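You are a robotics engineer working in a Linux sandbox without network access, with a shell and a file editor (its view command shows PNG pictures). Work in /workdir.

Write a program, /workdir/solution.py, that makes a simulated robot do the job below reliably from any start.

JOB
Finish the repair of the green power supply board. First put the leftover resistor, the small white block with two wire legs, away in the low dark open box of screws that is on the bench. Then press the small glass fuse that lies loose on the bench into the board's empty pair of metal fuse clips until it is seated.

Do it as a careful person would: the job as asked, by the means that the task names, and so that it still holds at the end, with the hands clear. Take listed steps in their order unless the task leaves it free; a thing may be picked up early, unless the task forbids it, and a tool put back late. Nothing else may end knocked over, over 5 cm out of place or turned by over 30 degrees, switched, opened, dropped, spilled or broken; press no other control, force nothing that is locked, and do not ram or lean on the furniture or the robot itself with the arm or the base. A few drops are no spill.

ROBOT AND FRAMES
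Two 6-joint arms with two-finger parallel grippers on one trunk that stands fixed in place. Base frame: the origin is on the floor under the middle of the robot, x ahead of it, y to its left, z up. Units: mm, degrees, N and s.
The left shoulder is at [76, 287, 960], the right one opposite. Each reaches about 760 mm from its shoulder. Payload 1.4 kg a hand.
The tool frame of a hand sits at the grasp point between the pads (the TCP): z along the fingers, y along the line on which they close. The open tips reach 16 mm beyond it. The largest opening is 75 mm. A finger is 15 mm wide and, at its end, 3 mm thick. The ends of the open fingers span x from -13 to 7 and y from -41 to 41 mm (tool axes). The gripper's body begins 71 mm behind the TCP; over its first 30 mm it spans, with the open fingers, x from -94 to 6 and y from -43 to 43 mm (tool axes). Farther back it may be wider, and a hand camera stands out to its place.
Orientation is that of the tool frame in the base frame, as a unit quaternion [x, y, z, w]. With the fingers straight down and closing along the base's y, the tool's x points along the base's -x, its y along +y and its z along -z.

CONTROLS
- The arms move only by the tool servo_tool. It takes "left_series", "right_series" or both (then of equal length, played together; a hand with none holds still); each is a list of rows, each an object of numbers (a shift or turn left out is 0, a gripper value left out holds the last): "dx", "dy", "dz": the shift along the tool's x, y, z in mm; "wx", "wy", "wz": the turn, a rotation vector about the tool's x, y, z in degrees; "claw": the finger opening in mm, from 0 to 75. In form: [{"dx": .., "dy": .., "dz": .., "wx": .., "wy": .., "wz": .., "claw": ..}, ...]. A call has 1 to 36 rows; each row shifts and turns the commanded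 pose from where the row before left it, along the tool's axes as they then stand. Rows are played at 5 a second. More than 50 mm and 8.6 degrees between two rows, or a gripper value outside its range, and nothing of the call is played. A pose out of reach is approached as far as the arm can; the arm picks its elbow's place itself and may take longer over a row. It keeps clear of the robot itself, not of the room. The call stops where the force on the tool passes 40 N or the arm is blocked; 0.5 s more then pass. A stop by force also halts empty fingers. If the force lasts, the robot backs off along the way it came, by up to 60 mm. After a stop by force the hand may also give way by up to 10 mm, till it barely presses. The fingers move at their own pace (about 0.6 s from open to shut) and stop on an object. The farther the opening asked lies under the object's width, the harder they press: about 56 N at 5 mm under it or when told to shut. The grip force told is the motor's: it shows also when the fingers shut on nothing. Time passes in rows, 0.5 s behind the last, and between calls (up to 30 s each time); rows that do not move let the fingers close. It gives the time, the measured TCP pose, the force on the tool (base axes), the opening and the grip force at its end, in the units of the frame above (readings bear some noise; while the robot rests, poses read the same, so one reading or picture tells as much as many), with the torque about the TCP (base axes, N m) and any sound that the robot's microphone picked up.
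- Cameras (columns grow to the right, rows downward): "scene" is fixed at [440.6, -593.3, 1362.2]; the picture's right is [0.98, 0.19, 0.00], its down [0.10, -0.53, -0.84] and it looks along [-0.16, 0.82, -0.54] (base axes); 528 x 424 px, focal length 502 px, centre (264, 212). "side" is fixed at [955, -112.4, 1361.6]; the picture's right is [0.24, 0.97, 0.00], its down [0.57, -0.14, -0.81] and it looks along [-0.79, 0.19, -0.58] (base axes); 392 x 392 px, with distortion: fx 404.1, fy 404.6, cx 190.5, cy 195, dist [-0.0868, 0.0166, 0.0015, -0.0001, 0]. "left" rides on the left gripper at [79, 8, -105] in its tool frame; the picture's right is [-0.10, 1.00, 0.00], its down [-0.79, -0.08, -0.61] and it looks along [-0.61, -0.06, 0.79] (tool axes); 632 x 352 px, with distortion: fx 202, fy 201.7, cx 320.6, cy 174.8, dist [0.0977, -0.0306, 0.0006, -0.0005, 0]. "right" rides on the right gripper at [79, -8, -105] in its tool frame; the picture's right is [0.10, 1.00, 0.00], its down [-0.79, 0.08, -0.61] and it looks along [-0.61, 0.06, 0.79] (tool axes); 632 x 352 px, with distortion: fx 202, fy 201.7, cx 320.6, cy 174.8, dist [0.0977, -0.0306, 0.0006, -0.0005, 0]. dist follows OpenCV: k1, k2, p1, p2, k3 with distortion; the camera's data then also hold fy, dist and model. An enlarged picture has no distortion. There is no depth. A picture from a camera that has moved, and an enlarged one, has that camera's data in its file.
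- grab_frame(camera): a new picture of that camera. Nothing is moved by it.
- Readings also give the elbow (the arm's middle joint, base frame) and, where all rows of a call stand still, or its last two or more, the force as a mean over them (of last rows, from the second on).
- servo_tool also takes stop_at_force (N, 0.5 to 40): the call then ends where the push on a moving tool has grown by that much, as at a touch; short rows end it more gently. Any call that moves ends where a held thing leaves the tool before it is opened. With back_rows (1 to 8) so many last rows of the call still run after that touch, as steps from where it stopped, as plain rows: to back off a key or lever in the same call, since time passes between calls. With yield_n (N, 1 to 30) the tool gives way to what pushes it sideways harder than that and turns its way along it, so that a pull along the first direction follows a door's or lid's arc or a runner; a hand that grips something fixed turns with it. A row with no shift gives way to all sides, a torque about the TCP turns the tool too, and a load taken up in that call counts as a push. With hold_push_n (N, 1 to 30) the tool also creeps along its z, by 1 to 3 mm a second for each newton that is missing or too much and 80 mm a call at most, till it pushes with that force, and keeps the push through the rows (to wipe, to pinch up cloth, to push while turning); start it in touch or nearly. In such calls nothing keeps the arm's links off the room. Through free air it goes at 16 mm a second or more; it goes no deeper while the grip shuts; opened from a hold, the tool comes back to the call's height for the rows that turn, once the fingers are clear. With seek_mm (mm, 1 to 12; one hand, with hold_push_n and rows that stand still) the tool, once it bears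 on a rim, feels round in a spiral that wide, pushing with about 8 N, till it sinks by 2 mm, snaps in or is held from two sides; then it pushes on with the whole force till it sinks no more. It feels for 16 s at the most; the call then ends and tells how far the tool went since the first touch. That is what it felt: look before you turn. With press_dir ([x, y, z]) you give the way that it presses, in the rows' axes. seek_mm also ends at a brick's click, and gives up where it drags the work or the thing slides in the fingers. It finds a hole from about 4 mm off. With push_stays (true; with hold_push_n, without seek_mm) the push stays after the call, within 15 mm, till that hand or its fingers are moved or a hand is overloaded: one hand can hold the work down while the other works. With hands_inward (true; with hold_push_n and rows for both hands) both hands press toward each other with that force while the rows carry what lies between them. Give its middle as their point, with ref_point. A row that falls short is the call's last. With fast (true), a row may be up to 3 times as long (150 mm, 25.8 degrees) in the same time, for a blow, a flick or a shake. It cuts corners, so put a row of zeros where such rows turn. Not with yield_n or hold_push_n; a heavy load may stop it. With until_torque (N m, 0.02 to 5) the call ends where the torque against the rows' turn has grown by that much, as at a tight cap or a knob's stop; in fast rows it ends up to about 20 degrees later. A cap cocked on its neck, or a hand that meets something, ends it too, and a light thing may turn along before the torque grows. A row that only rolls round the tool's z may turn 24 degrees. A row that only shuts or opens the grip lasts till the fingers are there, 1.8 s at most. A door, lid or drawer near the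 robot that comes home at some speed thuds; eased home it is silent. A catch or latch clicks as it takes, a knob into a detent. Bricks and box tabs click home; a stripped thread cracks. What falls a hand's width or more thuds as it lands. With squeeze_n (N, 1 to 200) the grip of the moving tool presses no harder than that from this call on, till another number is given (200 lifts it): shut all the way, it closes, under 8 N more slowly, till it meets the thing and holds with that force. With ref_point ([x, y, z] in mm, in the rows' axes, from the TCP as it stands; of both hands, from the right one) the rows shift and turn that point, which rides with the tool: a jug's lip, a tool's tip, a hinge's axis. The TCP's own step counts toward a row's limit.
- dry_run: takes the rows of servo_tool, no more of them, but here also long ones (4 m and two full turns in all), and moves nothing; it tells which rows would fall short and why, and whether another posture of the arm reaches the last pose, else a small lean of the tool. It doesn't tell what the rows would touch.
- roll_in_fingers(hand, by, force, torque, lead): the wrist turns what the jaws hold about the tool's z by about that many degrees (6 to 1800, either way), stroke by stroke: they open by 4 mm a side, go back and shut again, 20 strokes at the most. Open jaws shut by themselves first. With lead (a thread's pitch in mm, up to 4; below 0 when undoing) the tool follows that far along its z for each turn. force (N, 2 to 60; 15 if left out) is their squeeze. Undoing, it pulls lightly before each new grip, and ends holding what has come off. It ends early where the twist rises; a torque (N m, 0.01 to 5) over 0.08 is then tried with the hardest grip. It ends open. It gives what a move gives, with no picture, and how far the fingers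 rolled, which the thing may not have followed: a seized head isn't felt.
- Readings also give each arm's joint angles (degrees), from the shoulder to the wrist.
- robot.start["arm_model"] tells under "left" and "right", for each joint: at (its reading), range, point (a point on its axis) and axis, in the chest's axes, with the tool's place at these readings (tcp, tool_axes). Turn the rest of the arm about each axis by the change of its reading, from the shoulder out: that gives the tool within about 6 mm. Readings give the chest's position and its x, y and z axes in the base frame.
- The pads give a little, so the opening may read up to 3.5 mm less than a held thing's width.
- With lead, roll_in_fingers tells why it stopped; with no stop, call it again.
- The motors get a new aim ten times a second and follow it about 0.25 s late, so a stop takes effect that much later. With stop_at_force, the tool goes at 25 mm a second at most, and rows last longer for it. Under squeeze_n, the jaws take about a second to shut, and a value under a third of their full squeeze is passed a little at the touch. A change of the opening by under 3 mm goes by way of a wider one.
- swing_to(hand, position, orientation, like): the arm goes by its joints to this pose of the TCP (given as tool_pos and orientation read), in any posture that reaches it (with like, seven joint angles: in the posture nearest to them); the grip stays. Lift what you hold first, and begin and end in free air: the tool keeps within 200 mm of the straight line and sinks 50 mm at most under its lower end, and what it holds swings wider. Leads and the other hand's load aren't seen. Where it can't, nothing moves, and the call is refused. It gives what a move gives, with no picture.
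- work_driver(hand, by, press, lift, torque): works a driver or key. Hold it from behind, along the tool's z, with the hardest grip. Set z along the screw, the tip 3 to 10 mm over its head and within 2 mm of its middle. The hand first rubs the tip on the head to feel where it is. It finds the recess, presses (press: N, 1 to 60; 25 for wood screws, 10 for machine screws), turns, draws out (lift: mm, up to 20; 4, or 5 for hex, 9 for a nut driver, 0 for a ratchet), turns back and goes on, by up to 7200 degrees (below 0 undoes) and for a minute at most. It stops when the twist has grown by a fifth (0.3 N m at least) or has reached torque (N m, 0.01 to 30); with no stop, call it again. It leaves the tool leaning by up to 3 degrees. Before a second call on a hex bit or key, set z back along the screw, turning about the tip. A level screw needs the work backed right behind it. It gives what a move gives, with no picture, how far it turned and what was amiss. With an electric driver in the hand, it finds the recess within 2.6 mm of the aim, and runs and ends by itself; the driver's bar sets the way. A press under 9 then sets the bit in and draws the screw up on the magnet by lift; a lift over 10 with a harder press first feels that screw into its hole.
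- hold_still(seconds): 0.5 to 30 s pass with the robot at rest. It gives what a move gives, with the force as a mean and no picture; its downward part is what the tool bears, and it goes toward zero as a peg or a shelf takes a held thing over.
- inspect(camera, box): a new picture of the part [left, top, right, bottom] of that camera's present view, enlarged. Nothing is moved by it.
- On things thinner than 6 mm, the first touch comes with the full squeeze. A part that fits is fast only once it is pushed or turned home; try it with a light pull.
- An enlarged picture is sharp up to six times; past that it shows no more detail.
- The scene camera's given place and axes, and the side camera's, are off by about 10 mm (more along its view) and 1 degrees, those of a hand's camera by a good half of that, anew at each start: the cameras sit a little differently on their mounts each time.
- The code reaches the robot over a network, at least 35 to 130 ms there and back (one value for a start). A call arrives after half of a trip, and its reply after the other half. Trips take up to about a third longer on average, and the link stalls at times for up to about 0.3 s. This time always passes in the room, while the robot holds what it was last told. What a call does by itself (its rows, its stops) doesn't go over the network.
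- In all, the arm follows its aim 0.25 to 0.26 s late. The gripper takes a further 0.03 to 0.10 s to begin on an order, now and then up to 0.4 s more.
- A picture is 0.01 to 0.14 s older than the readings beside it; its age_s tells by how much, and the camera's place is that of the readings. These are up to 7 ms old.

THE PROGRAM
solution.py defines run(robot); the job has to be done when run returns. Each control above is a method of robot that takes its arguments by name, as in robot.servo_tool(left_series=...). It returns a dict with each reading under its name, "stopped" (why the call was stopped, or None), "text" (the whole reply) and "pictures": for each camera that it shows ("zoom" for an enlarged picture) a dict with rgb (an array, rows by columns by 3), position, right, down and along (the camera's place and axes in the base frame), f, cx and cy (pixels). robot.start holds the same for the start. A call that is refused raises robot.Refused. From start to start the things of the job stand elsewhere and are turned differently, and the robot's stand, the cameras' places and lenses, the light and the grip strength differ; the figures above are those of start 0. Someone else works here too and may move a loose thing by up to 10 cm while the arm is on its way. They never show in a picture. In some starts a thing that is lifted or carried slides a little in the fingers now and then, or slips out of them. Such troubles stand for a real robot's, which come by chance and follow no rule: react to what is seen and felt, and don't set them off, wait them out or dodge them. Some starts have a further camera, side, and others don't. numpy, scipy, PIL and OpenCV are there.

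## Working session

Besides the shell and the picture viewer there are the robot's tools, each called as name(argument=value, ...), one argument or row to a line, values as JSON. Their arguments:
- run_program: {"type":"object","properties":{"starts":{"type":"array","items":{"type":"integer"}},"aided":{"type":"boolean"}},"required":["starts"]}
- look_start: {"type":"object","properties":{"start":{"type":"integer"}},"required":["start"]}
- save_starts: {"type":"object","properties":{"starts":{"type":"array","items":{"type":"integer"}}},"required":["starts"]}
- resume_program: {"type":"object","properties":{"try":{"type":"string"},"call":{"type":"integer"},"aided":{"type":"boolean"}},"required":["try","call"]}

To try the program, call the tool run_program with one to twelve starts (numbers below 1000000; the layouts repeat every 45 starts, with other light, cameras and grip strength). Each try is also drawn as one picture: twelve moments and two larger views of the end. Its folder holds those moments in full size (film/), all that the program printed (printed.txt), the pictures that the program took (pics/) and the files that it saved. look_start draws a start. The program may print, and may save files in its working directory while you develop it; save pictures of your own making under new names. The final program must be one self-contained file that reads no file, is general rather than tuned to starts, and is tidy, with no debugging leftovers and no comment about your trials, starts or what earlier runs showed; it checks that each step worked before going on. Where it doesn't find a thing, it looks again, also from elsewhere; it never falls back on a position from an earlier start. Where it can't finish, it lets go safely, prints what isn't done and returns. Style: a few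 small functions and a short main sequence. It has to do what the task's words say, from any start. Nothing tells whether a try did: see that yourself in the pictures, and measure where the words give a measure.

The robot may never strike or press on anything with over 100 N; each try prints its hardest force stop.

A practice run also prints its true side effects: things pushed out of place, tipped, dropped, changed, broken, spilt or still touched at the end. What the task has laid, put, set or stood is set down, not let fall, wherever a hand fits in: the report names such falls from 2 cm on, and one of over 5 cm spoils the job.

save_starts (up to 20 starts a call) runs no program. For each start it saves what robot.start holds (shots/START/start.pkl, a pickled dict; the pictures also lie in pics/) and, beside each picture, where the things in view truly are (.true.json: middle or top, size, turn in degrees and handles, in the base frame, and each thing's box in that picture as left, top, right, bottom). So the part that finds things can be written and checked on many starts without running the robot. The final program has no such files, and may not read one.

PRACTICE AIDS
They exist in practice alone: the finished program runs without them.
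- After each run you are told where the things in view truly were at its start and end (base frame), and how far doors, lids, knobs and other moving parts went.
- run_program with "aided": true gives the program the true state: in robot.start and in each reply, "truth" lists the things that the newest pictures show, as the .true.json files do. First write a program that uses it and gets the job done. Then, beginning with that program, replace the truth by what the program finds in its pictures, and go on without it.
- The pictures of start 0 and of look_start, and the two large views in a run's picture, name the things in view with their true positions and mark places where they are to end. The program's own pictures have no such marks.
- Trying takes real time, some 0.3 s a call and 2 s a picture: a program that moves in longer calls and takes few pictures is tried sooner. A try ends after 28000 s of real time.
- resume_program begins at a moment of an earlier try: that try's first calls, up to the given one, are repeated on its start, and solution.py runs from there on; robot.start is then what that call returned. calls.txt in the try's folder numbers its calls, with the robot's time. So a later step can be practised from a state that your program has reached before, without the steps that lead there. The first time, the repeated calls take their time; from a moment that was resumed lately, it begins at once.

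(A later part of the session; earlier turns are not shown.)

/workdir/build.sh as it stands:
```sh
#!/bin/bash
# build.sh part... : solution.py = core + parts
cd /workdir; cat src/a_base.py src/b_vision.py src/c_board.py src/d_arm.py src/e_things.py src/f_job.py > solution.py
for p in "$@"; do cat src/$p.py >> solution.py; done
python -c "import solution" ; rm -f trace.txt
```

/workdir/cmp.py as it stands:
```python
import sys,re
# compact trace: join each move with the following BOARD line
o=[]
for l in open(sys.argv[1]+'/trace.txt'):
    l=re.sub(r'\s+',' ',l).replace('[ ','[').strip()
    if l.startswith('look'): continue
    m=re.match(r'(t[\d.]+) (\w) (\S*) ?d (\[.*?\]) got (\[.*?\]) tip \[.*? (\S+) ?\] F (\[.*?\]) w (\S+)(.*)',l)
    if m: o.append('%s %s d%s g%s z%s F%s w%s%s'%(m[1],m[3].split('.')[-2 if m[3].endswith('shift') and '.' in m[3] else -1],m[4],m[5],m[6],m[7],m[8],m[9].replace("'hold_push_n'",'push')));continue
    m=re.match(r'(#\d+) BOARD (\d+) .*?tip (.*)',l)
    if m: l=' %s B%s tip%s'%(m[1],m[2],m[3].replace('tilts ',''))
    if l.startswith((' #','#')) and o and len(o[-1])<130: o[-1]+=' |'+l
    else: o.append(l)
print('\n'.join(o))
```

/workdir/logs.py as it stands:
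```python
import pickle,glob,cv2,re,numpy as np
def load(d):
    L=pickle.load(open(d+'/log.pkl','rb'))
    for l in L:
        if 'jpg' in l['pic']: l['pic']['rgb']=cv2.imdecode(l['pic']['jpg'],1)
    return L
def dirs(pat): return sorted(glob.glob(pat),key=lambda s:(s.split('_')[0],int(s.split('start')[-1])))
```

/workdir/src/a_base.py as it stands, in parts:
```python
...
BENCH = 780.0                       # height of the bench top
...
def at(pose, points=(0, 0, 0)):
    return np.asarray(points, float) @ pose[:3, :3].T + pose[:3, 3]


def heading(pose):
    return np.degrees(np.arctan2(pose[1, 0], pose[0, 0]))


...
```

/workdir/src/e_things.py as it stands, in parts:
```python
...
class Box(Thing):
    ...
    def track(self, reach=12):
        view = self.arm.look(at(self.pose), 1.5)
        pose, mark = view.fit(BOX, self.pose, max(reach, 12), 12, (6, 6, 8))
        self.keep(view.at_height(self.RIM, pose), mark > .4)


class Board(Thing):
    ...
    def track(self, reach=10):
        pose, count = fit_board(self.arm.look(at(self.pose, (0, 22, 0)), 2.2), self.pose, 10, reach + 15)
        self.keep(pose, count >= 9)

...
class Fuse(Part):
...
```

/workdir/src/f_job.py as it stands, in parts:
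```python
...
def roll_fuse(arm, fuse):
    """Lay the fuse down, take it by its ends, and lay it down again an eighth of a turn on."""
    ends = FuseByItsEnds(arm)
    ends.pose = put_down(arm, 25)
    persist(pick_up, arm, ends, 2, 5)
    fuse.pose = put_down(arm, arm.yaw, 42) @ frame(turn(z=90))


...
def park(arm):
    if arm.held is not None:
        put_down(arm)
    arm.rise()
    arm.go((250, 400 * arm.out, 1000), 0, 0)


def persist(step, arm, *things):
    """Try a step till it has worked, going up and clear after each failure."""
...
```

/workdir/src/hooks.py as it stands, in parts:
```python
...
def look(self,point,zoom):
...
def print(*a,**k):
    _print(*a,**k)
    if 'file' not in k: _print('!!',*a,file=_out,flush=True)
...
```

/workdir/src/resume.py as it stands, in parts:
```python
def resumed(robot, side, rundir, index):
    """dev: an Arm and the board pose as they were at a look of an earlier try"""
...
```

```bash
cd /workdir; cat > src/x9.py <<'EOF'

def _run(robot):
    A,B=resumed(robot,'right','036_start16',94);A.held=None;A.bare_spot=np.array([440,-430,BENCH]);F=Fuse(A)
    B.track();print('start',tf())
    for k in range(3):
        persist(take_from_clips,A,B);print('taken',tf(),at(A.held))
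        roll_fuse(A,F);A.look(at(F.pose),3);print('rolled',tf(),at(F.pose),heading(F.pose))
        persist(lay_in_clips,A,B,F);B.track();print('laid',tf())
        s=persist(press_home,A,B);B.track();print('pressed',s,tf())
        if s: break
    park(A)
EOF
./build.sh hooks resume x9; grep -n "_run" src/hooks.py
```

```text
11:    while f and f.f_code.co_name not in('run','persist','_run'):
62:_run=run
64:    try: _run(robot)
```

resume_program(
  try="036_start16",
  call=210,
  aided=true,
)

```text
start 16: the program ran to its end; ended at 342 s after 250 calls; force stops 0; side effects: none; picture: runs/049_start16/film.png
truly, at the start (base frame, mm): power resistor middle [312.0, 196.0, 784.0], turned -143.0 degrees; box of wood screws middle [423.0, 159.0, 806.0], turned -175.0 degrees; power supply board middle [488.0, 12.0, 813.0], turned -103.0 degrees; board wire middle [412.0, -64.0, 792.0]; board wire middle [419.0, -70.0, 792.0]; fan rotor middle [494.0, 10.0, 797.0], turned to -0.0 degrees (shut 0.0, open 360.0)
truly, at the end (base frame, mm): box of wood screws middle [423.0, 159.0, 806.0], turned -175.0 degrees; power supply board middle [488.0, 12.0, 813.0], turned -103.0 degrees; left bench drawer middle [481.0, 385.0, 666.0], slid to 0.0 (shut 0.0, open 300.0); right bench drawer middle [481.0, -325.0, 666.0], slid to 0.0 (shut 0.0, open 300.0); board wire middle [419.0, -70.0, 792.0]; board wire middle [412.0, -64.0, 792.0]
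truly, parts that move: fan rotor turns from 0 (shut) to 360 (open) degrees: -0 at the start, -0.1 to -0 on the way, -0.1 at the end; air heat knob turns from 0 (shut) to 270 (open) degrees: 0 at the start, 0 to 0 on the way, 0 at the end; air flow knob turns from 0 (shut) to 270 (open) degrees: 135 at the start, 135 to 135 on the way, 135 at the end; air switch turns from -12 (shut) to 12 (open) degrees: -12 at the start, -12 to -12 on the way, -12 at the end; iron heat knob turns from 0 (shut) to 270 (open) degrees: 0 at the start, 0 to 0 on the way, 0 at the end; iron switch turns from -12 (shut) to 12 (open) degrees: -12 at the start, -12 to -12 on the way, -12 at the end; right bench drawer slides from 0 (shut) to 300 (open) mm: 0 at the start, 0 to 0 on the way, 0 at the end; left bench drawer slides from 0 (shut) to 300 (open) mm: 0 at the start, 0 to 0 on the way, 0 at the end
start ([443.0, 9.0, 819.0], -103.0, 45)
taken ([442.0, 8.0, 844.0], -103.0, 47) [ 3.6  0.  16.7]
rolled ([446.0, -433.0, 783.0], -151.0, 0) [ 449.5 -437.9  787.6] 22.42020332191055
laid ([442.0, 9.0, 819.0], -103.0, 0)
pressed True ([442.0, 8.0, 819.0], -103.0, 0)
```

```bash
cd /workdir; ./build.sh hooks; cp -r src old3; python cmp.py runs/049_start16 | grep -v "^ #" | sed -n 1,75p | cut -c1-170 | awk 'NR>14' | head -60
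```

```text
t165.7 lower d[0.8 -0.2 -3. ] g[0.8 -0.1 -3.8] z833.3 F[-0.8 0.1 1.4] w10.8 | #14 B21 tip[2.2 -0.3 13.2] [-2.2 -23.5 -0.2]
t166.8 lower d[0.1 -0.2 -3. ] g[-0. 0.2 -2.2] z830.9 F[-0.3 0.1 1.3] w10.8 | #15 B19 tip[2.3 -0. 11.1] [-2.1 -23.6 -0.1]
t167.8 lower d[-0. -0.1 -3. ] g[-0.3 -0.3 -3.4] z827.3 F[2.5 3.2 1. ] w10.8 | #16 B20 tip[2.4 -0.4 7. ] [-2.3 -23.6 -0.3]
t168.9 lower d[0.2 -0.1 -3. ] g[0.3 0.3 -1.4] z825.6 F[-0.8 0.2 2.8] w10.8 | #17 B19 tip[1.8 0.1 5.6] [-2.4 -23.7 -0.4]
t171.0 grip d[0. 0. 0.] g[-0.4 -0.7 -1.7] z823.9 F[-0.8 -0.8 1.8] w4.8 {'squeeze_n': 4}
t172.4 grip d[0. 0. 0.] g[-0.1 -0.1 -0.1] z823.8 F[-4.9 -2.8 0.5] w4.4 {'squeeze_n': 20} | #18 B17 tip[2. 0.3 3.9] [-2.4 -23.8 -0.3]
t174.0 lift d[3.5 2.9 14. ] g[0.3 0.1 9.3] z833.4 F[-3.7 -2.7 -0.2] w4.4
t174.8 lift d[0. 0. 18.7] g[-0.7 -0.8 10.8] z844.2 F[3. 1.9 -1.2] w4.4
t175.6 lift d[0. 0. 8.] g[0.3 -0.4 5.7] z849.9 F[0.3 -0.3 -2.8] w4.4
!! taken ([442.0, 8.0, 844.0], -103.0, 47) [3.6 0. 16.7]
t176.3 lift d[3.5 2.8 14. ] g[5.1 3.4 19.1] z869. F[-3.7 -3.2 -2.3] w4.4
t177.1 go d[0.2 -0.1 31. ] g[-0.4 -0.3 28.6] z897.6 F[-0.8 0.9 -2.3] w4.4
t180.7 go d[-2.3 -441.7 2.4] g[2.3 -441.9 -1.2] z896.4 F[6.2 -3.6 1.3] w4.4
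t182.0 go d[-4.6 0.2 -86.4] g[-2.8 2.1 -78.9] z817.5 F[2.7 -4.3 2.1] w4.4
t186.9 press d[0. 0. 0.] g[-0.8 -0.6 -32.6] z784.9 F[-0.2 -0.3 7.3] w4.4 {push: 3}
t188.5 grip d[0. 0. 0.] g[0.9 0.5 -1.2] z783.7 F[-0.2 0.2 6.3] w14.2
t189.3 lift d[4.3 -1.4 14. ] g[0.5 0.2 4.2] z787.9 F[-5.7 1.5 0. ] w14.2
t190.1 lift d[0. 0. 23.8] g[-2.9 1.1 14.9] z802.8 F[-0.3 0.6 -3.4] w14.2
t190.9 lift d[0. 0. 8.9] g[0.5 -0.4 10.4] z813.2 F[-4.3 2.2 -1.5] w14.2
t191.7 lift d[4.3 -1.4 14. ] g[3.4 -1.1 13.4] z826.6 F[-0.8 -0.2 -2.7] w14.2
t192.7 lift d[0. 0. 28.4] g[0.4 0.5 27.6] z854.2 F[-0.4 -1.1 -2.6] w14.2
t193.8 go d[-0.1 0.2 45.8] g[1.3 -1.5 46.9] z901.1 F[6.1 -2.8 0.5] w14.2
t196.8 go d[1.9 -3.7 -6.7] g[3. -0.4 1.6] z903.9 F[-5.9 2.3 -1.6] w46.4 |#19 FUSE 0.53 [445.9 -426.7 789.4] yaw 24.4 moved [1.4 0.5 3.8] tool [10.1 -3.9 130.5]
t198.1 go d[1.4 -6. -66.5] g[1. -7.9 -64.7] z839.4 F[-6.3 3.1 -1. ] w46.4 |#20 GLASS 0.40 [448.4 -430. 785.8] yaw 26.2 moved [1.2 -0.9 3.2] tool [8.2 2.2 68.9]
#21 GLASS 0.40 [447.4 -428.5 790.1] yaw 25.5 moved [-1.7 2.9 7.5] tool [9.9 1.9 64.6]
t199.1 lower d[0.2 1.8 -12. ] g[2.3 -0.6 -8.8] z829.9 F[1.2 -1.6 1.4] w46.4 |#22 GLASS 0.41 [448.6 -429.1 787.4] yaw 23.9 moved [-0.6 2.8 4.8] tool [10.1 0.4 58.6]
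t200.1 lower d[-0.8 2.2 -10.5] g[-1.1 1.4 -10.3] z819.8 F[0.8 0.3 1.9] w46.4 |#23 GLASS 0.40 [449.5 -428.3 786.5] yaw 26.5 moved [-0.2 3.1 3.9] tool [8. 1.7 49.5]
t201.0 lower d[0.2 1.8 -8. ] g[-0.3 0.4 -9.1] z811. F[3.6 -2. 2.1] w46.4 |#24 GLASS 0.41 [448. -424.9 787.6] yaw 24.8 moved [-2.5 5.5 5. ] tool [10.3 1.9 39.5]
t201.9 lower d[-0.1 2.9 -5.8] g[0.4 2.7 -5.6] z805.7 F[-2.9 1.1 2.3] w46.4 |#25 GLASS 0.43 [448.1 -425.6 785.6] yaw 25.4 moved [-1.2 1.9 3. ] tool [6.7 0.3 36.5]
t202.9 lower d[-0.4 1.2 -4.5] g[-0.9 0.3 -5.1] z801. F[-5.3 1.4 1.6] w46.4 |#26 GLASS 0.42 [447.6 -425. 786.7] yaw 24.7 moved [-1.3 2.3 4.1] tool [5.9 0.8 30.7]
t203.8 lower d[0.2 0.6 -3.3] g[1.1 0.3 -3.6] z797.7 F[-0.3 -0.6 1.8] w46.4 |#27 GLASS 0.44 [447.7 -424.6 786.9] yaw 24.8 moved [-1.1 2.8 4.3] tool [5.6 -0.2 26.8]
t204.7 lower d[-0.3 0.1 -3. ] g[0.4 -0.8 -3.2] z794.6 F[-0.5 -0.9 1.5] w46.4 |#28 GLASS 0.43 [448. -425.3 786.1] yaw 24.5 moved [-0.9 2. 3.5] tool [5.3 -0.6 24.7]
t205.6 lower d[-0.5 0.1 -3. ] g[0. -0.3 -3.2] z791.6 F[0.3 -0.7 0.9] w46.4 |#29 GLASS 0.42 [447.7 -425.1 786.4] yaw 24.5 moved [-1.3 2.4 3.8] tool [5.2 -0.7 21.6]
t206.5 lower d[-0.5 -0.1 -3. ] g[-0.9 -0.1 -3.5] z788.4 F[-0.2 0.1 2. ] w46.4 |#30 GLASS 0.44 [448.1 -425.7 785.6] yaw 24.6 moved [-0.8 1.9 3. ] tool [3.6 0.4 18.9]
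t207.4 lower d[0.3 -0.4 -3. ] g[0.4 -0.7 -3. ] z785.4 F[-0.9 -0.5 1.7] w46.4 |#31 GLASS 0.44 [448.2 -426.1 784.6] yaw 25.9 moved [-0.9 1.6 2. ] tool [3.2 0.2 16.8]
t210.2 press d[0. 0. 0.] g[0.7 -0.9 -4.6] z780.7 F[-2.7 0.5 4.9] w46.4 {push: 3} |#32 GLASS 0.44 [448.4 -426.6 783.5] yaw 25.4 moved [-0.4 0.9 0.9] tool [3. -0.2 13.4]
t211.1 lift d[4.3 -1.4 14. ] g[0.9 -0.5 5.1] z785.9 F[-5.2 1.5 1.5] w46.4
t211.8 lift d[0. 0. 18.8] g[-2.6 1.1 8. ] z794. F[0.6 -0.5 -2. ] w46.4
t212.6 lift d[0. 0. 10.7] g[-0.7 0.2 8.8] z802.8 F[-0.5 -0.1 -3. ] w46.4
t215.2 grip d[0. 0. 0.] g[2.1 -1.6 2.9] z805.6 F[-1.6 1.6 -0.5] w37.2 |#33 GLASS 0.42 [447.5 -424.8 787.6] yaw 25.3 moved [-1.1 1.9 4.3] tool [5.1 0.4 34.2]
t216.6 lower d[-0. -0.1 -5.5] g[2.8 -2. -0.7] z805. F[5.8 -1.7 0.2] w40.3 |#34 GLASS 0.42 [447.8 -425.8 786.3] yaw 23.8 moved [-0.8 1.5 3. ] tool [6.5 -1.8 34.7]
t218.5 lower d[-1.7 0.5 -5.3] g[-0.5 0.1 -4.3] z800.6 F[5.5 -3.2 -0.3] w37.2 |#35 GLASS 0.42 [448.3 -426.5 785.3] yaw 23.8 moved [-0.2 1.1 2. ] tool [5.3 -1.4 31.4]
t220.3 lower d[-1.3 0.4 -4.2] g[-1.9 -0.2 -4.5] z796.1 F[6.2 -2.3 -1. ] w37.2 |#36 GLASS 0.44 [449. -429.4 785.9] yaw 24.3 moved [0.2 -1.7 2.7] tool [1.2 -0.3 26.5]
t221.8 lower d[0.4 -1.8 -3.1] g[0.7 -2. -1.6] z794.6 F[-1.8 2. -0.5] w39.1 |#37 GLASS 0.44 [449.1 -431. 784.5] yaw 24.0 moved [-0.7 0.1 1.3] tool [1.3 -0.8 26.6]
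t223.2 lower d[-0.1 -1.4 -3. ] g[0.6 -1.2 -3.3] z791.5 F[2.5 0.3 0.1] w40.3 |#38 GLASS 0.44 [447.3 -426.9 786.3] yaw 24.2 moved [-2.2 4.9 3.1] tool [6.4 -1.2 21.2]
t224.7 lower d[-1.3 0.8 -3. ] g[-1.5 0.4 -2.6] z789. F[1.9 -0.5 -0.3] w35.5 |#39 GLASS 0.43 [447.5 -426.2 786.6] yaw 24.7 moved [-0.7 2.7 3.3] tool [5.2 0.2 18.8]
t225.6 lower d[-0.1 0.4 -3. ] g[-1.2 -0.6 -3. ] z786.3 F[-1.1 0.2 1.1] w35.5 |#40 GLASS 0.44 [447.8 -428. 784.8] yaw 23.5 moved [-0.7 0.4 1.5] tool [2.9 1.1 18.1]
t226.6 lower d[0.5 0.1 -3. ] g[1.8 -1.5 -0.7] z785.9 F[1.4 -0.4 1.7] w35.5 |#41 GLASS 0.43 [448. -427.6 784.7] yaw 24.0 moved [-0.4 1.4 1.5] tool [4.5 -0.2 17.5]
t227.5 lower d[-0.5 0.6 -3. ] g[-0.2 -0. -3.2] z782.9 F[1.1 -0.2 0.9] w35.5 |#42 GLASS 0.45 [448.1 -426.6 785.3] yaw 26.6 moved [-0.3 2. 2. ] tool [4.5 0.3 13.9]
t230.2 press d[0. 0. 0.] g[-0.4 -0.7 -2.4] z780.7 F[-0.1 -0.7 5.7] w35.5 {push: 3} |#43 GLASS 0.44 [447.2 -424.9 787.5] yaw 24.0 moved [-1.6 3.1 4.2] tool [6. 0.6 9.7]
t232.7 grip d[0. 0. 0.] g[0.9 -0.3 -0.2] z780.9 F[-0.4 0.4 5.3] w19.6 {'squeeze_n': 4}
t234.1 grip d[0. 0. 0.] g[0.1 0.2 0. ] z780.9 F[1.5 -0.6 5.2] w19.2 {'squeeze_n': 20}
t234.8 lift d[4.3 -1.4 14. ] g[2.6 -0.9 5.5] z786.4 F[-6.9 2.8 0.9] w19.2
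t235.6 lift d[0. 0. 19.3] g[-5.6 1.1 6.2] z792.8 F[-0.9 0.4 -1.9] w19.2
t236.4 lift d[0. 0. 13.] g[1.5 0.4 14.1] z806.9 F[1.1 -0.2 -2.6] w19.2
t237.2 lift d[4.3 -1.4 14. ] g[4.6 -2.4 15. ] z821.9 F[-2.2 1.9 -2.1] w19.2
t238.2 lift d[0. 0. 33.1] g[-0.1 1.3 32.4] z854.3 F[-1.1 0. -1.6] w19.2
t239.2 go d[-0.3 -0.1 45.7] g[-1.7 0.6 45.5] z899.7 F[6.2 -2.2 -0.1] w19.2
t241.0 go d[-13.4 5.2 0.7] g[-11.4 3.4 6.9] z906.2 F[3.7 -1.4 0.7] w19.2
t242.2 go d[-2. 1.8 -96.2] g[3.9 -2.6 -87.6] z818.7 F[-0.5 0.3 3.5] w19.2
```

run_program(
  starts=[0,1,5,6,7,8,9,10,11,12,16,26],
  aided=true,
)

```text
start 0: the program ran to its end; ended at 967 s after 1701 calls; force stops 0; side effects: none; picture: runs/050_start0/film.png
truly, at the start (base frame, mm): power resistor middle [359.0, 149.0, 784.0], turned 105.0 degrees; box of wood screws middle [457.0, 226.0, 806.0], turned -160.0 degrees; power supply board middle [459.0, -29.0, 813.0], turned 40.0 degrees; fan rotor middle [455.0, -25.0, 797.0], turned to -0.0 degrees (shut 0.0, open 360.0); glass fuse middle [440.0, -180.0, 783.0], turned -90.0 degrees; board wire middle [563.0, -7.0, 792.0]; board wire middle [565.0, -16.0, 792.0]
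truly, at the end (base frame, mm): power resistor middle [456.0, 225.0, 787.0], turned -159.0 degrees; box of wood screws middle [457.0, 226.0, 806.0], turned -160.0 degrees; power supply board middle [462.0, -33.0, 813.0], turned 37.0 degrees; glass fuse middle [456.0, -426.0, 783.0], turned -178.0 degrees; right bench drawer middle [531.0, -375.0, 666.0], slid to 0.0 (shut 0.0, open 300.0)
truly, parts that move: fan rotor turns from 0 (shut) to 360 (open) degrees: -0 at the start, -0.2 to 0.3 on the way, 0.3 at the end; right bench drawer slides from 0 (shut) to 300 (open) mm: 0 at the start, 0 to 0 on the way, 0 at the end; left bench drawer slides from 0 (shut) to 300 (open) mm: 0 at the start, 0 to 0 on the way, 0 at the end; air heat knob turns from 0 (shut) to 270 (open) degrees: 0 at the start, 0 to 0 on the way, 0 at the end; air switch turns from -12 (shut) to 12 (open) degrees: -12 at the start, -12 to -12 on the way, -12 at the end; air flow knob turns from 0 (shut) to 270 (open) degrees: 135 at the start, 135 to 135 on the way, 135 at the end; iron heat knob turns from 0 (shut) to 270 (open) degrees: 0 at the start, 0 to 0 on the way, 0 at the end; iron switch turns from -12 (shut) to 12 (open) degrees: -12 at the start, -12 to -12 on the way, -12 at the end
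Trying again, as the fingers did not get the fuse.
The clips did not snap; taking the fuse out again.
Trying again, as the fuse does not go down between the clips.
Trying again, as the fuse does not go down between the clips.
Trying again, as the fuse does not go down between the clips.
Trying again, as the fuse does not go down between the clips.
Giving up, as the fuse does not go down between the clips.
Not done: seat the fuse

start 1: the program ran to its end; ended at 215 s after 300 calls; force stops 0; side effects: none; picture: runs/050_start1/film.png
truly, at the start (base frame, mm): power resistor middle [424.0, 61.0, 784.0], turned 142.0 degrees; box of wood screws middle [579.0, 188.0, 806.0], turned -82.0 degrees; power supply board middle [587.0, -22.0, 813.0], turned 55.0 degrees; glass fuse middle [490.0, -180.0, 783.0], turned -90.0 degrees; fan rotor middle [582.0, -18.0, 797.0], turned to -0.0 degrees (shut 0.0, open 360.0)
truly, at the end (base frame, mm): power resistor middle [583.0, 189.0, 787.0], turned 100.0 degrees; box of wood screws middle [579.0, 188.0, 806.0], turned -82.0 degrees; power supply board middle [587.0, -22.0, 813.0], turned 55.0 degrees
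truly, parts that move: fan rotor turns from 0 (shut) to 360 (open) degrees: -0 at the start, -0 to -0 on the way, -0 at the end; left bench drawer slides from 0 (shut) to 300 (open) mm: 0 at the start, 0 to 0 on the way, 0 at the end; air heat knob turns from 0 (shut) to 270 (open) degrees: 0 at the start, 0 to 0 on the way, 0 at the end; air flow knob turns from 0 (shut) to 270 (open) degrees: 135 at the start, 135 to 135 on the way, 135 at the end; iron heat knob turns from 0 (shut) to 270 (open) degrees: 0 at the start, 0 to 0 on the way, 0 at the end; air switch turns from -12 (shut) to 12 (open) degrees: -12 at the start, -12 to -12 on the way, -12 at the end; iron switch turns from -12 (shut) to 12 (open) degrees: -12 at the start, -12 to -12 on the way, -12 at the end; right bench drawer slides from 0 (shut) to 300 (open) mm: 0 at the start, 0 to 0 on the way, 0 at the end
Trying again, as the box is not where it was.
Trying again, as the board is not where it was.
Done.

start 5: the program ran to its end; ended at 229 s after 293 calls; force stops 0; side effects: none; picture: runs/050_start5/film.png
truly, at the start (base frame, mm): power resistor middle [366.0, 280.0, 784.0], turned 81.0 degrees; box of wood screws middle [506.0, 357.0, 806.0], turned -170.0 degrees; power supply board middle [454.0, 4.0, 813.0], turned -18.0 degrees; fan rotor middle [456.0, 10.0, 797.0], turned to -0.0 degrees (shut 0.0, open 360.0); board wire middle [522.0, -79.0, 792.0]; board wire middle [529.0, -72.0, 792.0]; left bench drawer middle [531.0, 385.0, 666.0], slid to 0.0 (shut 0.0, open 300.0)
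truly, at the end (base frame, mm): power resistor middle [508.0, 357.0, 787.0], turned 10.0 degrees; box of wood screws middle [506.0, 357.0, 806.0], turned -170.0 degrees; power supply board middle [454.0, 4.0, 813.0], turned -18.0 degrees; right bench drawer middle [531.0, -325.0, 666.0], slid to 0.0 (shut 0.0, open 300.0)
truly, parts that move: fan rotor turns from 0 (shut) to 360 (open) degrees: -0 at the start, -0 to -0 on the way, 0 at the end; left bench drawer slides from 0 (shut) to 300 (open) mm: 0 at the start, 0 to 0 on the way, 0 at the end; right bench drawer slides from 0 (shut) to 300 (open) mm: 0 at the start, 0 to 0 on the way, 0 at the end; air heat knob turns from 0 (shut) to 270 (open) degrees: 0 at the start, 0 to 0 on the way, 0 at the end; air switch turns from -12 (shut) to 12 (open) degrees: -12 at the start, -12 to -12 on the way, -12 at the end; range dial turns from 0 (shut) to 324 (open) degrees: 252 at the start, 252 to 252 on the way, 252 at the end; air flow knob turns from 0 (shut) to 270 (open) degrees: 135 at the start, 135 to 135 on the way, 135 at the end; iron heat knob turns from 0 (shut) to 270 (open) degrees: 0 at the start, 0 to 0 on the way, 0 at the end
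Done.

start 6: the program ran to its end; ended at 163 s after 220 calls; force stops 0; side effects: none; picture: runs/050_start6/film.png
truly, at the start (base frame, mm): power resistor middle [314.0, 213.0, 784.0], turned -25.0 degrees; box of wood screws middle [474.0, 270.0, 806.0], turned 81.0 degrees; power supply board middle [478.0, 40.0, 813.0], turned 163.0 degrees; board wire middle [401.0, 114.0, 792.0]; board wire middle [408.0, 121.0, 792.0]; fan rotor middle [477.0, 34.0, 797.0], turned to -0.0 degrees (shut 0.0, open 360.0); left bench drawer middle [481.0, 335.0, 666.0], slid to 0.0 (shut 0.0, open 300.0)
truly, at the end (base frame, mm): power resistor middle [476.0, 269.0, 787.0], turned 82.0 degrees; box of wood screws middle [474.0, 270.0, 806.0], turned 81.0 degrees; power supply board middle [478.0, 40.0, 813.0], turned 164.0 degrees; board wire middle [408.0, 121.0, 792.0]; board wire middle [401.0, 114.0, 792.0]; left bench drawer middle [481.0, 335.0, 666.0], slid to 0.0 (shut 0.0, open 300.0); right bench drawer middle [481.0, -375.0, 666.0], slid to 0.0 (shut 0.0, open 300.0); glass fuse middle [477.0, 86.0, 819.0], turned 164.0 degrees
truly, parts that move: fan rotor turns from 0 (shut) to 360 (open) degrees: -0 at the start, -0 to -0 on the way, -0 at the end; left bench drawer slides from 0 (shut) to 300 (open) mm: 0 at the start, 0 to 0 on the way, 0 at the end; right bench drawer slides from 0 (shut) to 300 (open) mm: 0 at the start, 0 to 0 on the way, 0 at the end; range dial turns from 0 (shut) to 324 (open) degrees: 252 at the start, 252 to 252 on the way, 252 at the end; air heat knob turns from 0 (shut) to 270 (open) degrees: 0 at the start, 0 to 0 on the way, 0 at the end; air flow knob turns from 0 (shut) to 270 (open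) degrees: 135 at the start, 135 to 135 on the way, 135 at the end; iron heat knob turns from 0 (shut) to 270 (open) degrees: 0 at the start, 0 to 0 on the way, 0 at the end; iron switch turns from -12 (shut) to 12 (open) degrees: -12 at the start, -12 to -12 on the way, -12 at the end
Done.

start 7: the program ran to its end; ended at 191 s after 266 calls; force stops 0; side effects: none; picture: runs/050_start7/film.png
truly, at the start (base frame, mm): power resistor middle [325.0, 159.0, 784.0], turned -170.0 degrees; box of wood screws middle [365.0, 267.0, 806.0], turned 169.0 degrees; power supply board middle [475.0, -9.0, 813.0], turned 112.0 degrees; fan rotor middle [469.0, -11.0, 797.0], turned to -0.0 degrees (shut 0.0, open 360.0); board wire middle [485.0, 97.0, 792.0]; board wire middle [494.0, 96.0, 792.0]; left bench drawer middle [481.0, 335.0, 666.0], slid to 0.0 (shut 0.0, open 300.0)
truly, at the end (base frame, mm): power resistor middle [370.0, 266.0, 787.0], turned 170.0 degrees; box of wood screws middle [365.0, 267.0, 806.0], turned 169.0 degrees; power supply board middle [475.0, -9.0, 813.0], turned 112.0 degrees; right bench drawer middle [481.0, -375.0, 666.0], slid to 0.0 (shut 0.0, open 300.0); left bench drawer middle [481.0, 335.0, 666.0], slid to 0.0 (shut 0.0, open 300.0); board wire middle [485.0, 97.0, 792.0]; board wire middle [494.0, 96.0, 792.0]
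truly, parts that move: fan rotor turns from 0 (shut) to 360 (open) degrees: -0 at the start, -0 to -0 on the way, -0 at the end; left bench drawer slides from 0 (shut) to 300 (open) mm: 0 at the start, 0 to 0 on the way, 0 at the end; right bench drawer slides from 0 (shut) to 300 (open) mm: 0 at the start, 0 to 0 on the way, 0 at the end; range dial turns from 0 (shut) to 324 (open) degrees: 252 at the start, 252 to 252 on the way, 252 at the end; air heat knob turns from 0 (shut) to 270 (open) degrees: 0 at the start, 0 to 0 on the way, 0 at the end; air flow knob turns from 0 (shut) to 270 (open) degrees: 135 at the start, 135 to 135 on the way, 135 at the end; air switch turns from -12 (shut) to 12 (open) degrees: -12 at the start, -12 to -12 on the way, -12 at the end; iron switch turns from -12 (shut) to 12 (open) degrees: -12 at the start, -12 to -12 on the way, -12 at the end
Done.

start 8: the program ran to its end; ended at 196 s after 251 calls; force stops 0; side effects: none; picture: runs/050_start8/film.png
truly, at the start (base frame, mm): power resistor middle [439.0, 238.0, 784.0], turned 77.0 degrees; box of wood screws middle [549.0, 280.0, 806.0], turned 64.0 degrees; power supply board middle [549.0, -18.0, 813.0], turned -89.0 degrees; board wire middle [493.0, -110.0, 792.0]; board wire middle [502.0, -114.0, 792.0]; fan rotor middle [555.0, -18.0, 797.0], turned to -0.0 degrees (shut 0.0, open 360.0)
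truly, at the end (base frame, mm): power resistor middle [556.0, 280.0, 787.0], turned 65.0 degrees; box of wood screws middle [550.0, 280.0, 806.0], turned 65.0 degrees; power supply board middle [549.0, -18.0, 813.0], turned -89.0 degrees; board wire middle [493.0, -110.0, 792.0]; board wire middle [502.0, -114.0, 792.0]
truly, parts that move: fan rotor turns from 0 (shut) to 360 (open) degrees: -0 at the start, -0 to -0 on the way, 0 at the end; left bench drawer slides from 0 (shut) to 300 (open) mm: 0 at the start, 0 to 0 on the way, 0 at the end; air flow knob turns from 0 (shut) to 270 (open) degrees: 135 at the start, 135 to 135 on the way, 135 at the end; iron heat knob turns from 0 (shut) to 270 (open) degrees: 0 at the start, 0 to 0 on the way, 0 at the end; right bench drawer slides from 0 (shut) to 300 (open) mm: 0 at the start, 0 to 0 on the way, 0 at the end
Done.

start 9: the program ran to its end; ended at 182 s after 245 calls; force stops 0; side effects: none; picture: runs/050_start9/film.png
truly, at the start (base frame, mm): power resistor middle [517.0, 134.0, 784.0], turned -108.0 degrees; box of wood screws middle [557.0, 250.0, 806.0], turned 56.0 degrees; power supply board middle [459.0, -2.0, 813.0], turned -94.0 degrees; board wire middle [396.0, -88.0, 789.0]; board wire middle [403.0, -93.0, 791.0]; fan rotor middle [465.0, -2.0, 797.0], turned to -0.0 degrees (shut 0.0, open 360.0)
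truly, at the end (base frame, mm): power resistor middle [559.0, 248.0, 787.0], turned 57.0 degrees; box of wood screws middle [557.0, 250.0, 806.0], turned 56.0 degrees; power supply board middle [459.0, -2.0, 813.0], turned -94.0 degrees; board wire middle [403.0, -93.0, 791.0]; board wire middle [396.0, -88.0, 789.0]
truly, parts that move: fan rotor turns from 0 (shut) to 360 (open) degrees: -0 at the start, -0 to -0 on the way, -0 at the end; left bench drawer slides from 0 (shut) to 300 (open) mm: 0 at the start, 0 to 0 on the way, 0 at the end; air heat knob turns from 0 (shut) to 270 (open) degrees: 0 at the start, 0 to 0 on the way, 0 at the end; right bench drawer slides from 0 (shut) to 300 (open) mm: 0 at the start, 0 to 0 on the way, 0 at the end
Done.

start 10: the program ran to its end; ended at 175 s after 237 calls; force stops 0; side effects: none; picture: runs/050_start10/film.png
truly, at the start (base frame, mm): power resistor middle [462.0, 145.0, 784.0], turned 10.0 degrees; box of wood screws middle [573.0, 282.0, 806.0], turned 155.0 degrees; power supply board middle [464.0, 2.0, 813.0], turned -128.0 degrees; glass fuse middle [440.0, -130.0, 783.0], turned -90.0 degrees; right bench drawer middle [531.0, -325.0, 666.0], slid to 0.0 (shut 0.0, open 300.0); board wire middle [367.0, -43.0, 792.0]; board wire middle [363.0, -35.0, 792.0]; fan rotor middle [468.0, -2.0, 797.0], turned to 0.0 degrees (shut 0.0, open 360.0); charging plug middle [719.0, -348.0, 784.0], turned -165.0 degrees; mobile phone middle [740.0, -425.0, 784.0], turned -165.0 degrees; iron cord middle [752.0, -161.0, 788.0]; air gun hose middle [727.0, -56.0, 811.0]
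truly, at the end (base frame, mm): power resistor middle [582.0, 281.0, 787.0], turned -26.0 degrees; box of wood screws middle [573.0, 282.0, 806.0], turned 155.0 degrees; power supply board middle [464.0, 2.0, 813.0], turned -128.0 degrees; board wire middle [367.0, -43.0, 792.0]; board wire middle [363.0, -35.0, 792.0]; left bench drawer middle [531.0, 385.0, 666.0], slid to 0.0 (shut 0.0, open 300.0); right bench drawer middle [531.0, -325.0, 666.0], slid to 0.0 (shut 0.0, open 300.0)
truly, parts that move: right bench drawer slides from 0 (shut) to 300 (open) mm: 0 at the start, 0 to 0 on the way, 0 at the end; fan rotor turns from 0 (shut) to 360 (open) degrees: 0 at the start, 0 to 0 on the way, 0 at the end; left bench drawer slides from 0 (shut) to 300 (open) mm: 0 at the start, 0 to 0 on the way, 0 at the end; air heat knob turns from 0 (shut) to 270 (open) degrees: 0 at the start, 0 to 0 on the way, 0 at the end; air flow knob turns from 0 (shut) to 270 (open) degrees: 135 at the start, 135 to 135 on the way, 135 at the end; air switch turns from -12 (shut) to 12 (open) degrees: -12 at the start, -12 to -12 on the way, -12 at the end; iron switch turns from -12 (shut) to 12 (open) degrees: -12 at the start, -12 to -12 on the way, -12 at the end; iron heat knob turns from 0 (shut) to 270 (open) degrees: 0 at the start, 0 to 0 on the way, 0 at the end
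Done.

start 11: the program ran to its end; ended at 183 s after 236 calls; force stops 0; side effects: none; picture: runs/050_start11/film.png
truly, at the start (base frame, mm): power resistor middle [373.0, 214.0, 784.0], turned -70.0 degrees; box of wood screws middle [443.0, 247.0, 806.0], turned -90.0 degrees; power supply board middle [371.0, 5.0, 813.0], turned -54.0 degrees; board wire middle [378.0, -102.0, 792.0]; board wire middle [387.0, -100.0, 792.0]; fan rotor middle [376.0, 9.0, 797.0], turned to -0.0 degrees (shut 0.0, open 360.0); glass fuse middle [390.0, -180.0, 783.0], turned -90.0 degrees; left bench drawer middle [481.0, 335.0, 666.0], slid to 0.0 (shut 0.0, open 300.0)
truly, at the end (base frame, mm): power resistor middle [462.0, 310.0, 787.0], turned 93.0 degrees; box of wood screws middle [460.0, 310.0, 806.0], turned -89.0 degrees; power supply board middle [371.0, 5.0, 813.0], turned -54.0 degrees; board wire middle [378.0, -102.0, 792.0]; board wire middle [387.0, -100.0, 792.0]; right bench drawer middle [481.0, -375.0, 666.0], slid to 0.0 (shut 0.0, open 300.0); glass fuse middle [344.0, -32.0, 819.0], turned -54.0 degrees; left bench drawer middle [481.0, 335.0, 666.0], slid to 0.0 (shut 0.0, open 300.0)
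truly, parts that move: fan rotor turns from 0 (shut) to 360 (open) degrees: -0 at the start, -0 to -0 on the way, 0 at the end; left bench drawer slides from 0 (shut) to 300 (open) mm: 0 at the start, 0 to 0 on the way, 0 at the end; right bench drawer slides from 0 (shut) to 300 (open) mm: 0 at the start, 0 to 0 on the way, 0 at the end; range dial turns from 0 (shut) to 324 (open) degrees: 252 at the start, 252 to 252 on the way, 252 at the end; air heat knob turns from 0 (shut) to 270 (open) degrees: 0 at the start, 0 to 0 on the way, 0 at the end; air flow knob turns from 0 (shut) to 270 (open) degrees: 135 at the start, 135 to 135 on the way, 135 at the end; air switch turns from -12 (shut) to 12 (open) degrees: -12 at the start, -12 to -12 on the way, -12 at the end
Trying again, as the box is not where it was.
Done.

start 12: the program ran to its end; ended at 195 s after 240 calls; force stops 0; side effects: none; picture: runs/050_start12/film.png
truly, at the start (base frame, mm): power resistor middle [365.0, 96.0, 784.0], turned 71.0 degrees; box of wood screws middle [532.0, 143.0, 806.0], turned 13.0 degrees; power supply board middle [532.0, -33.0, 813.0], turned 95.0 degrees; fan rotor middle [526.0, -34.0, 797.0], turned to -0.0 degrees (shut 0.0, open 360.0); board wire middle [572.0, 65.0, 792.0]; board wire middle [581.0, 62.0, 792.0]
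truly, at the end (base frame, mm): power resistor middle [537.0, 142.0, 787.0], turned -165.0 degrees; box of wood screws middle [532.0, 143.0, 806.0], turned 13.0 degrees; power supply board middle [532.0, -33.0, 813.0], turned 95.0 degrees; right bench drawer middle [531.0, -375.0, 666.0], slid to 0.0 (shut 0.0, open 300.0); left bench drawer middle [531.0, 335.0, 666.0], slid to 0.0 (shut 0.0, open 300.0)
truly, parts that move: fan rotor turns from 0 (shut) to 360 (open) degrees: -0 at the start, -0 to -0 on the way, -0 at the end; right bench drawer slides from 0 (shut) to 300 (open) mm: 0 at the start, 0 to 0 on the way, 0 at the end; left bench drawer slides from 0 (shut) to 300 (open) mm: 0 at the start, 0 to 0 on the way, 0 at the end; air heat knob turns from 0 (shut) to 270 (open) degrees: 0 at the start, 0 to 0 on the way, 0 at the end; air flow knob turns from 0 (shut) to 270 (open) degrees: 135 at the start, 135 to 135 on the way, 135 at the end; iron heat knob turns from 0 (shut) to 270 (open) degrees: 0 at the start, 0 to 0 on the way, 0 at the end; air switch turns from -12 (shut) to 12 (open) degrees: -12 at the start, -12 to -12 on the way, -12 at the end; iron switch turns from -12 (shut) to 12 (open) degrees: -12 at the start, -12 to -12 on the way, -12 at the end
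Done.

start 16: the program ran to its end; ended at 172 s after 229 calls; force stops 0; side effects: none; picture: runs/050_start16/film.png
truly, at the start (base frame, mm): power resistor middle [312.0, 196.0, 784.0], turned -143.0 degrees; box of wood screws middle [423.0, 159.0, 806.0], turned -175.0 degrees; power supply board middle [488.0, 12.0, 813.0], turned -103.0 degrees; board wire middle [412.0, -64.0, 792.0]; board wire middle [419.0, -70.0, 792.0]; fan rotor middle [494.0, 10.0, 797.0], turned to -0.0 degrees (shut 0.0, open 360.0)
truly, at the end (base frame, mm): power resistor middle [424.0, 159.0, 787.0], turned -175.0 degrees; box of wood screws middle [423.0, 159.0, 806.0], turned -175.0 degrees; power supply board middle [488.0, 12.0, 813.0], turned -103.0 degrees; left bench drawer middle [481.0, 385.0, 666.0], slid to 0.0 (shut 0.0, open 300.0); right bench drawer middle [481.0, -325.0, 666.0], slid to 0.0 (shut 0.0, open 300.0); board wire middle [419.0, -70.0, 792.0]; board wire middle [412.0, -64.0, 792.0]
truly, parts that move: fan rotor turns from 0 (shut) to 360 (open) degrees: -0 at the start, -0 to -0 on the way, 0 at the end; right bench drawer slides from 0 (shut) to 300 (open) mm: 0 at the start, 0 to 0 on the way, 0 at the end; left bench drawer slides from 0 (shut) to 300 (open) mm: 0 at the start, 0 to 0 on the way, 0 at the end; air heat knob turns from 0 (shut) to 270 (open) degrees: 0 at the start, 0 to 0 on the way, 0 at the end; air flow knob turns from 0 (shut) to 270 (open) degrees: 135 at the start, 135 to 135 on the way, 135 at the end; iron heat knob turns from 0 (shut) to 270 (open) degrees: 0 at the start, 0 to 0 on the way, 0 at the end; iron switch turns from -12 (shut) to 12 (open) degrees: -12 at the start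, -12 to -12 on the way, -12 at the end; alcohol spray bottle trigger turns from 0 (shut) to 20 (open) degrees: -0 at the start, -0 to -0 on the way, -0 at the end
Done.

start 26: the program ran to its end; ended at 189 s after 263 calls; force stops 0; side effects: none; picture: runs/050_start26/film.png
truly, at the start (base frame, mm): power resistor middle [413.0, 180.0, 784.0], turned -169.0 degrees; box of wood screws middle [593.0, 167.0, 806.0], turned -26.0 degrees; power supply board middle [442.0, -64.0, 813.0], turned 19.0 degrees; fan rotor middle [440.0, -58.0, 797.0], turned to -0.0 degrees (shut 0.0, open 360.0); glass fuse middle [440.0, -180.0, 783.0], turned -90.0 degrees; board wire middle [546.0, -88.0, 792.0]; board wire middle [547.0, -79.0, 792.0]
truly, at the end (base frame, mm): power resistor middle [596.0, 166.0, 787.0], turned 155.0 degrees; box of wood screws middle [593.0, 167.0, 806.0], turned -26.0 degrees; power supply board middle [442.0, -64.0, 813.0], turned 19.0 degrees; glass fuse middle [470.0, -100.0, 819.0], turned -160.0 degrees; right bench drawer middle [531.0, -375.0, 666.0], slid to 0.0 (shut 0.0, open 300.0); fan rotor middle [440.0, -58.0, 797.0], turned to 0.0 degrees (shut 0.0, open 360.0)
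truly, parts that move: fan rotor turns from 0 (shut) to 360 (open) degrees: -0 at the start, -0 to -0 on the way, 0 at the end; right bench drawer slides from 0 (shut) to 300 (open) mm: 0 at the start, 0 to 0 on the way, 0 at the end; left bench drawer slides from 0 (shut) to 300 (open) mm: 0 at the start, 0 to 0 on the way, 0 at the end; air heat knob turns from 0 (shut) to 270 (open) degrees: 0 at the start, 0 to 0 on the way, 0 at the end; air flow knob turns from 0 (shut) to 270 (open) degrees: 135 at the start, 135 to 135 on the way, 135 at the end; iron switch turns from -12 (shut) to 12 (open) degrees: -12 at the start, -12 to -12 on the way, -12 at the end; iron heat knob turns from 0 (shut) to 270 (open) degrees: 0 at the start, 0 to 0 on the way, 0 at the end; air switch turns from -12 (shut) to 12 (open) degrees: -12 at the start, -12 to -12 on the way, -12 at the end
Done.
```

```bash
cd /workdir; python fz.py 'runs/050_*' | cut -c1-260; cat fz.py rel.py; python cmp.py runs/050_start0 > v/t0.txt; grep -n '!!' v/t0.txt
```

```text
== 050_start0 | #43 calibrate_ z783 t0 | #73 search_r z783 t90 | #182 take_from_ z819 t95 | #183 lower z819 t90 | #207 take_from_ z820 t133
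== 050_start1 | #53 calibrate_ z783 t0 | #82 approach z916 t14 | #83 approach z869 t10 | #119 lower z819 t0
== 050_start5 | #45 search_r z783 t0
== 050_start6 | #43 search_r z783 t0 | #73 approach z909 t10 | #76 lower z843 t5 | #87 lower z819 t0
== 050_start7 | #52 search_r z783 t0 | #80 approach z908 t11 | #83 lower z852 t7 | #114 lower z819 t0
== 050_start8 | #52 search_r z783 t0 | #92 lower z851 t4 | #106 lower z819 t0
== 050_start9 | #53 search_r z783 t0
== 050_start10 | #45 calibrate_ z783 t0
== 050_start11 | #47 calibrate_ z783 t0
== 050_start12 | #43 search_r z783 t0 | #83 approach z908 t15 | #88 lower z848 t11 | #100 lower z819 t0
== 050_start16 | #43 search_r z783 t0 | #72 approach z909 t4 | #91 lower z819 t0
== 050_start26 | #46 calibrate_ z783 t0
import pickle,sys,glob
from logs import dirs
for d in dirs(sys.argv[1]):
    try: L=pickle.load(open(d+'/log.pkl','rb'))
    except Exception as e: continue
    last=None;o='== '+d[5:]
    for i,l in enumerate(L):
        t=[t for t in l['truth'] if 'fuse' in t['name']]
        if t and l['cam']=='right':
            t=t[0];k=t['tilt']
            if last is None or abs(k-last)>3: o+=' | #%d %s z%d t%d'%(i,l['tag'].split('.')[-2 if '.' in l['tag'] and 'track' in l['tag'] else -1][:10],t['centre'][2],t['tilt']);last=k
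    print(o)
import glob,re,sys,numpy as np
from logs import dirs
for pat in sys.argv[1:]:
  for d in dirs(pat):
    try: T=open(d+'/trace.txt').read().split('\n')
    except: continue
    tr=[t for t in T if "' fuse'" in t and "'board'" in t]
    if not tr: continue
    g=lambda t,n:re.search(r"\('%s', \[([^]]*)\], ([-\d.]+), (\d+)"%n,t).groups()
    b,f=g(tr[-1],'board'),g(tr[-1],' fuse');y=np.radians(float(b[1]));dv=np.array(eval(f[0]))-eval(b[0])
    R=np.array([[np.cos(y),np.sin(y)],[-np.sin(y),np.cos(y)]])
    k=[i for i,t in enumerate(T) if 'snap' in t and 'heard' in t]
    tl=[t for t in T[:k[0] if k else None] if 'tilts' in t][-1]
    print(d[5:],'snap' if k else '----','board',b[1],'rel yaw %.0f'%((float(f[1])-float(b[1])+90)%360-90),'tilt',f[2],np.round(R@dv[:2],1),tl[tl.index('tip'):][:60])
101:!! Trying again, as the fingers did not get the fuse.
210:!! The clips did not snap; taking the fuse out again.
427:!! Trying again, as the fuse does not go down between the clips.
552:!! Trying again, as the fuse does not go down between the clips.
680:!! Trying again, as the fuse does not go down between the clips.
806:!! Trying again, as the fuse does not go down between the clips.
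934:!! Giving up, as the fuse does not go down between the clips.
948:!! Not done: seat the fuse
```

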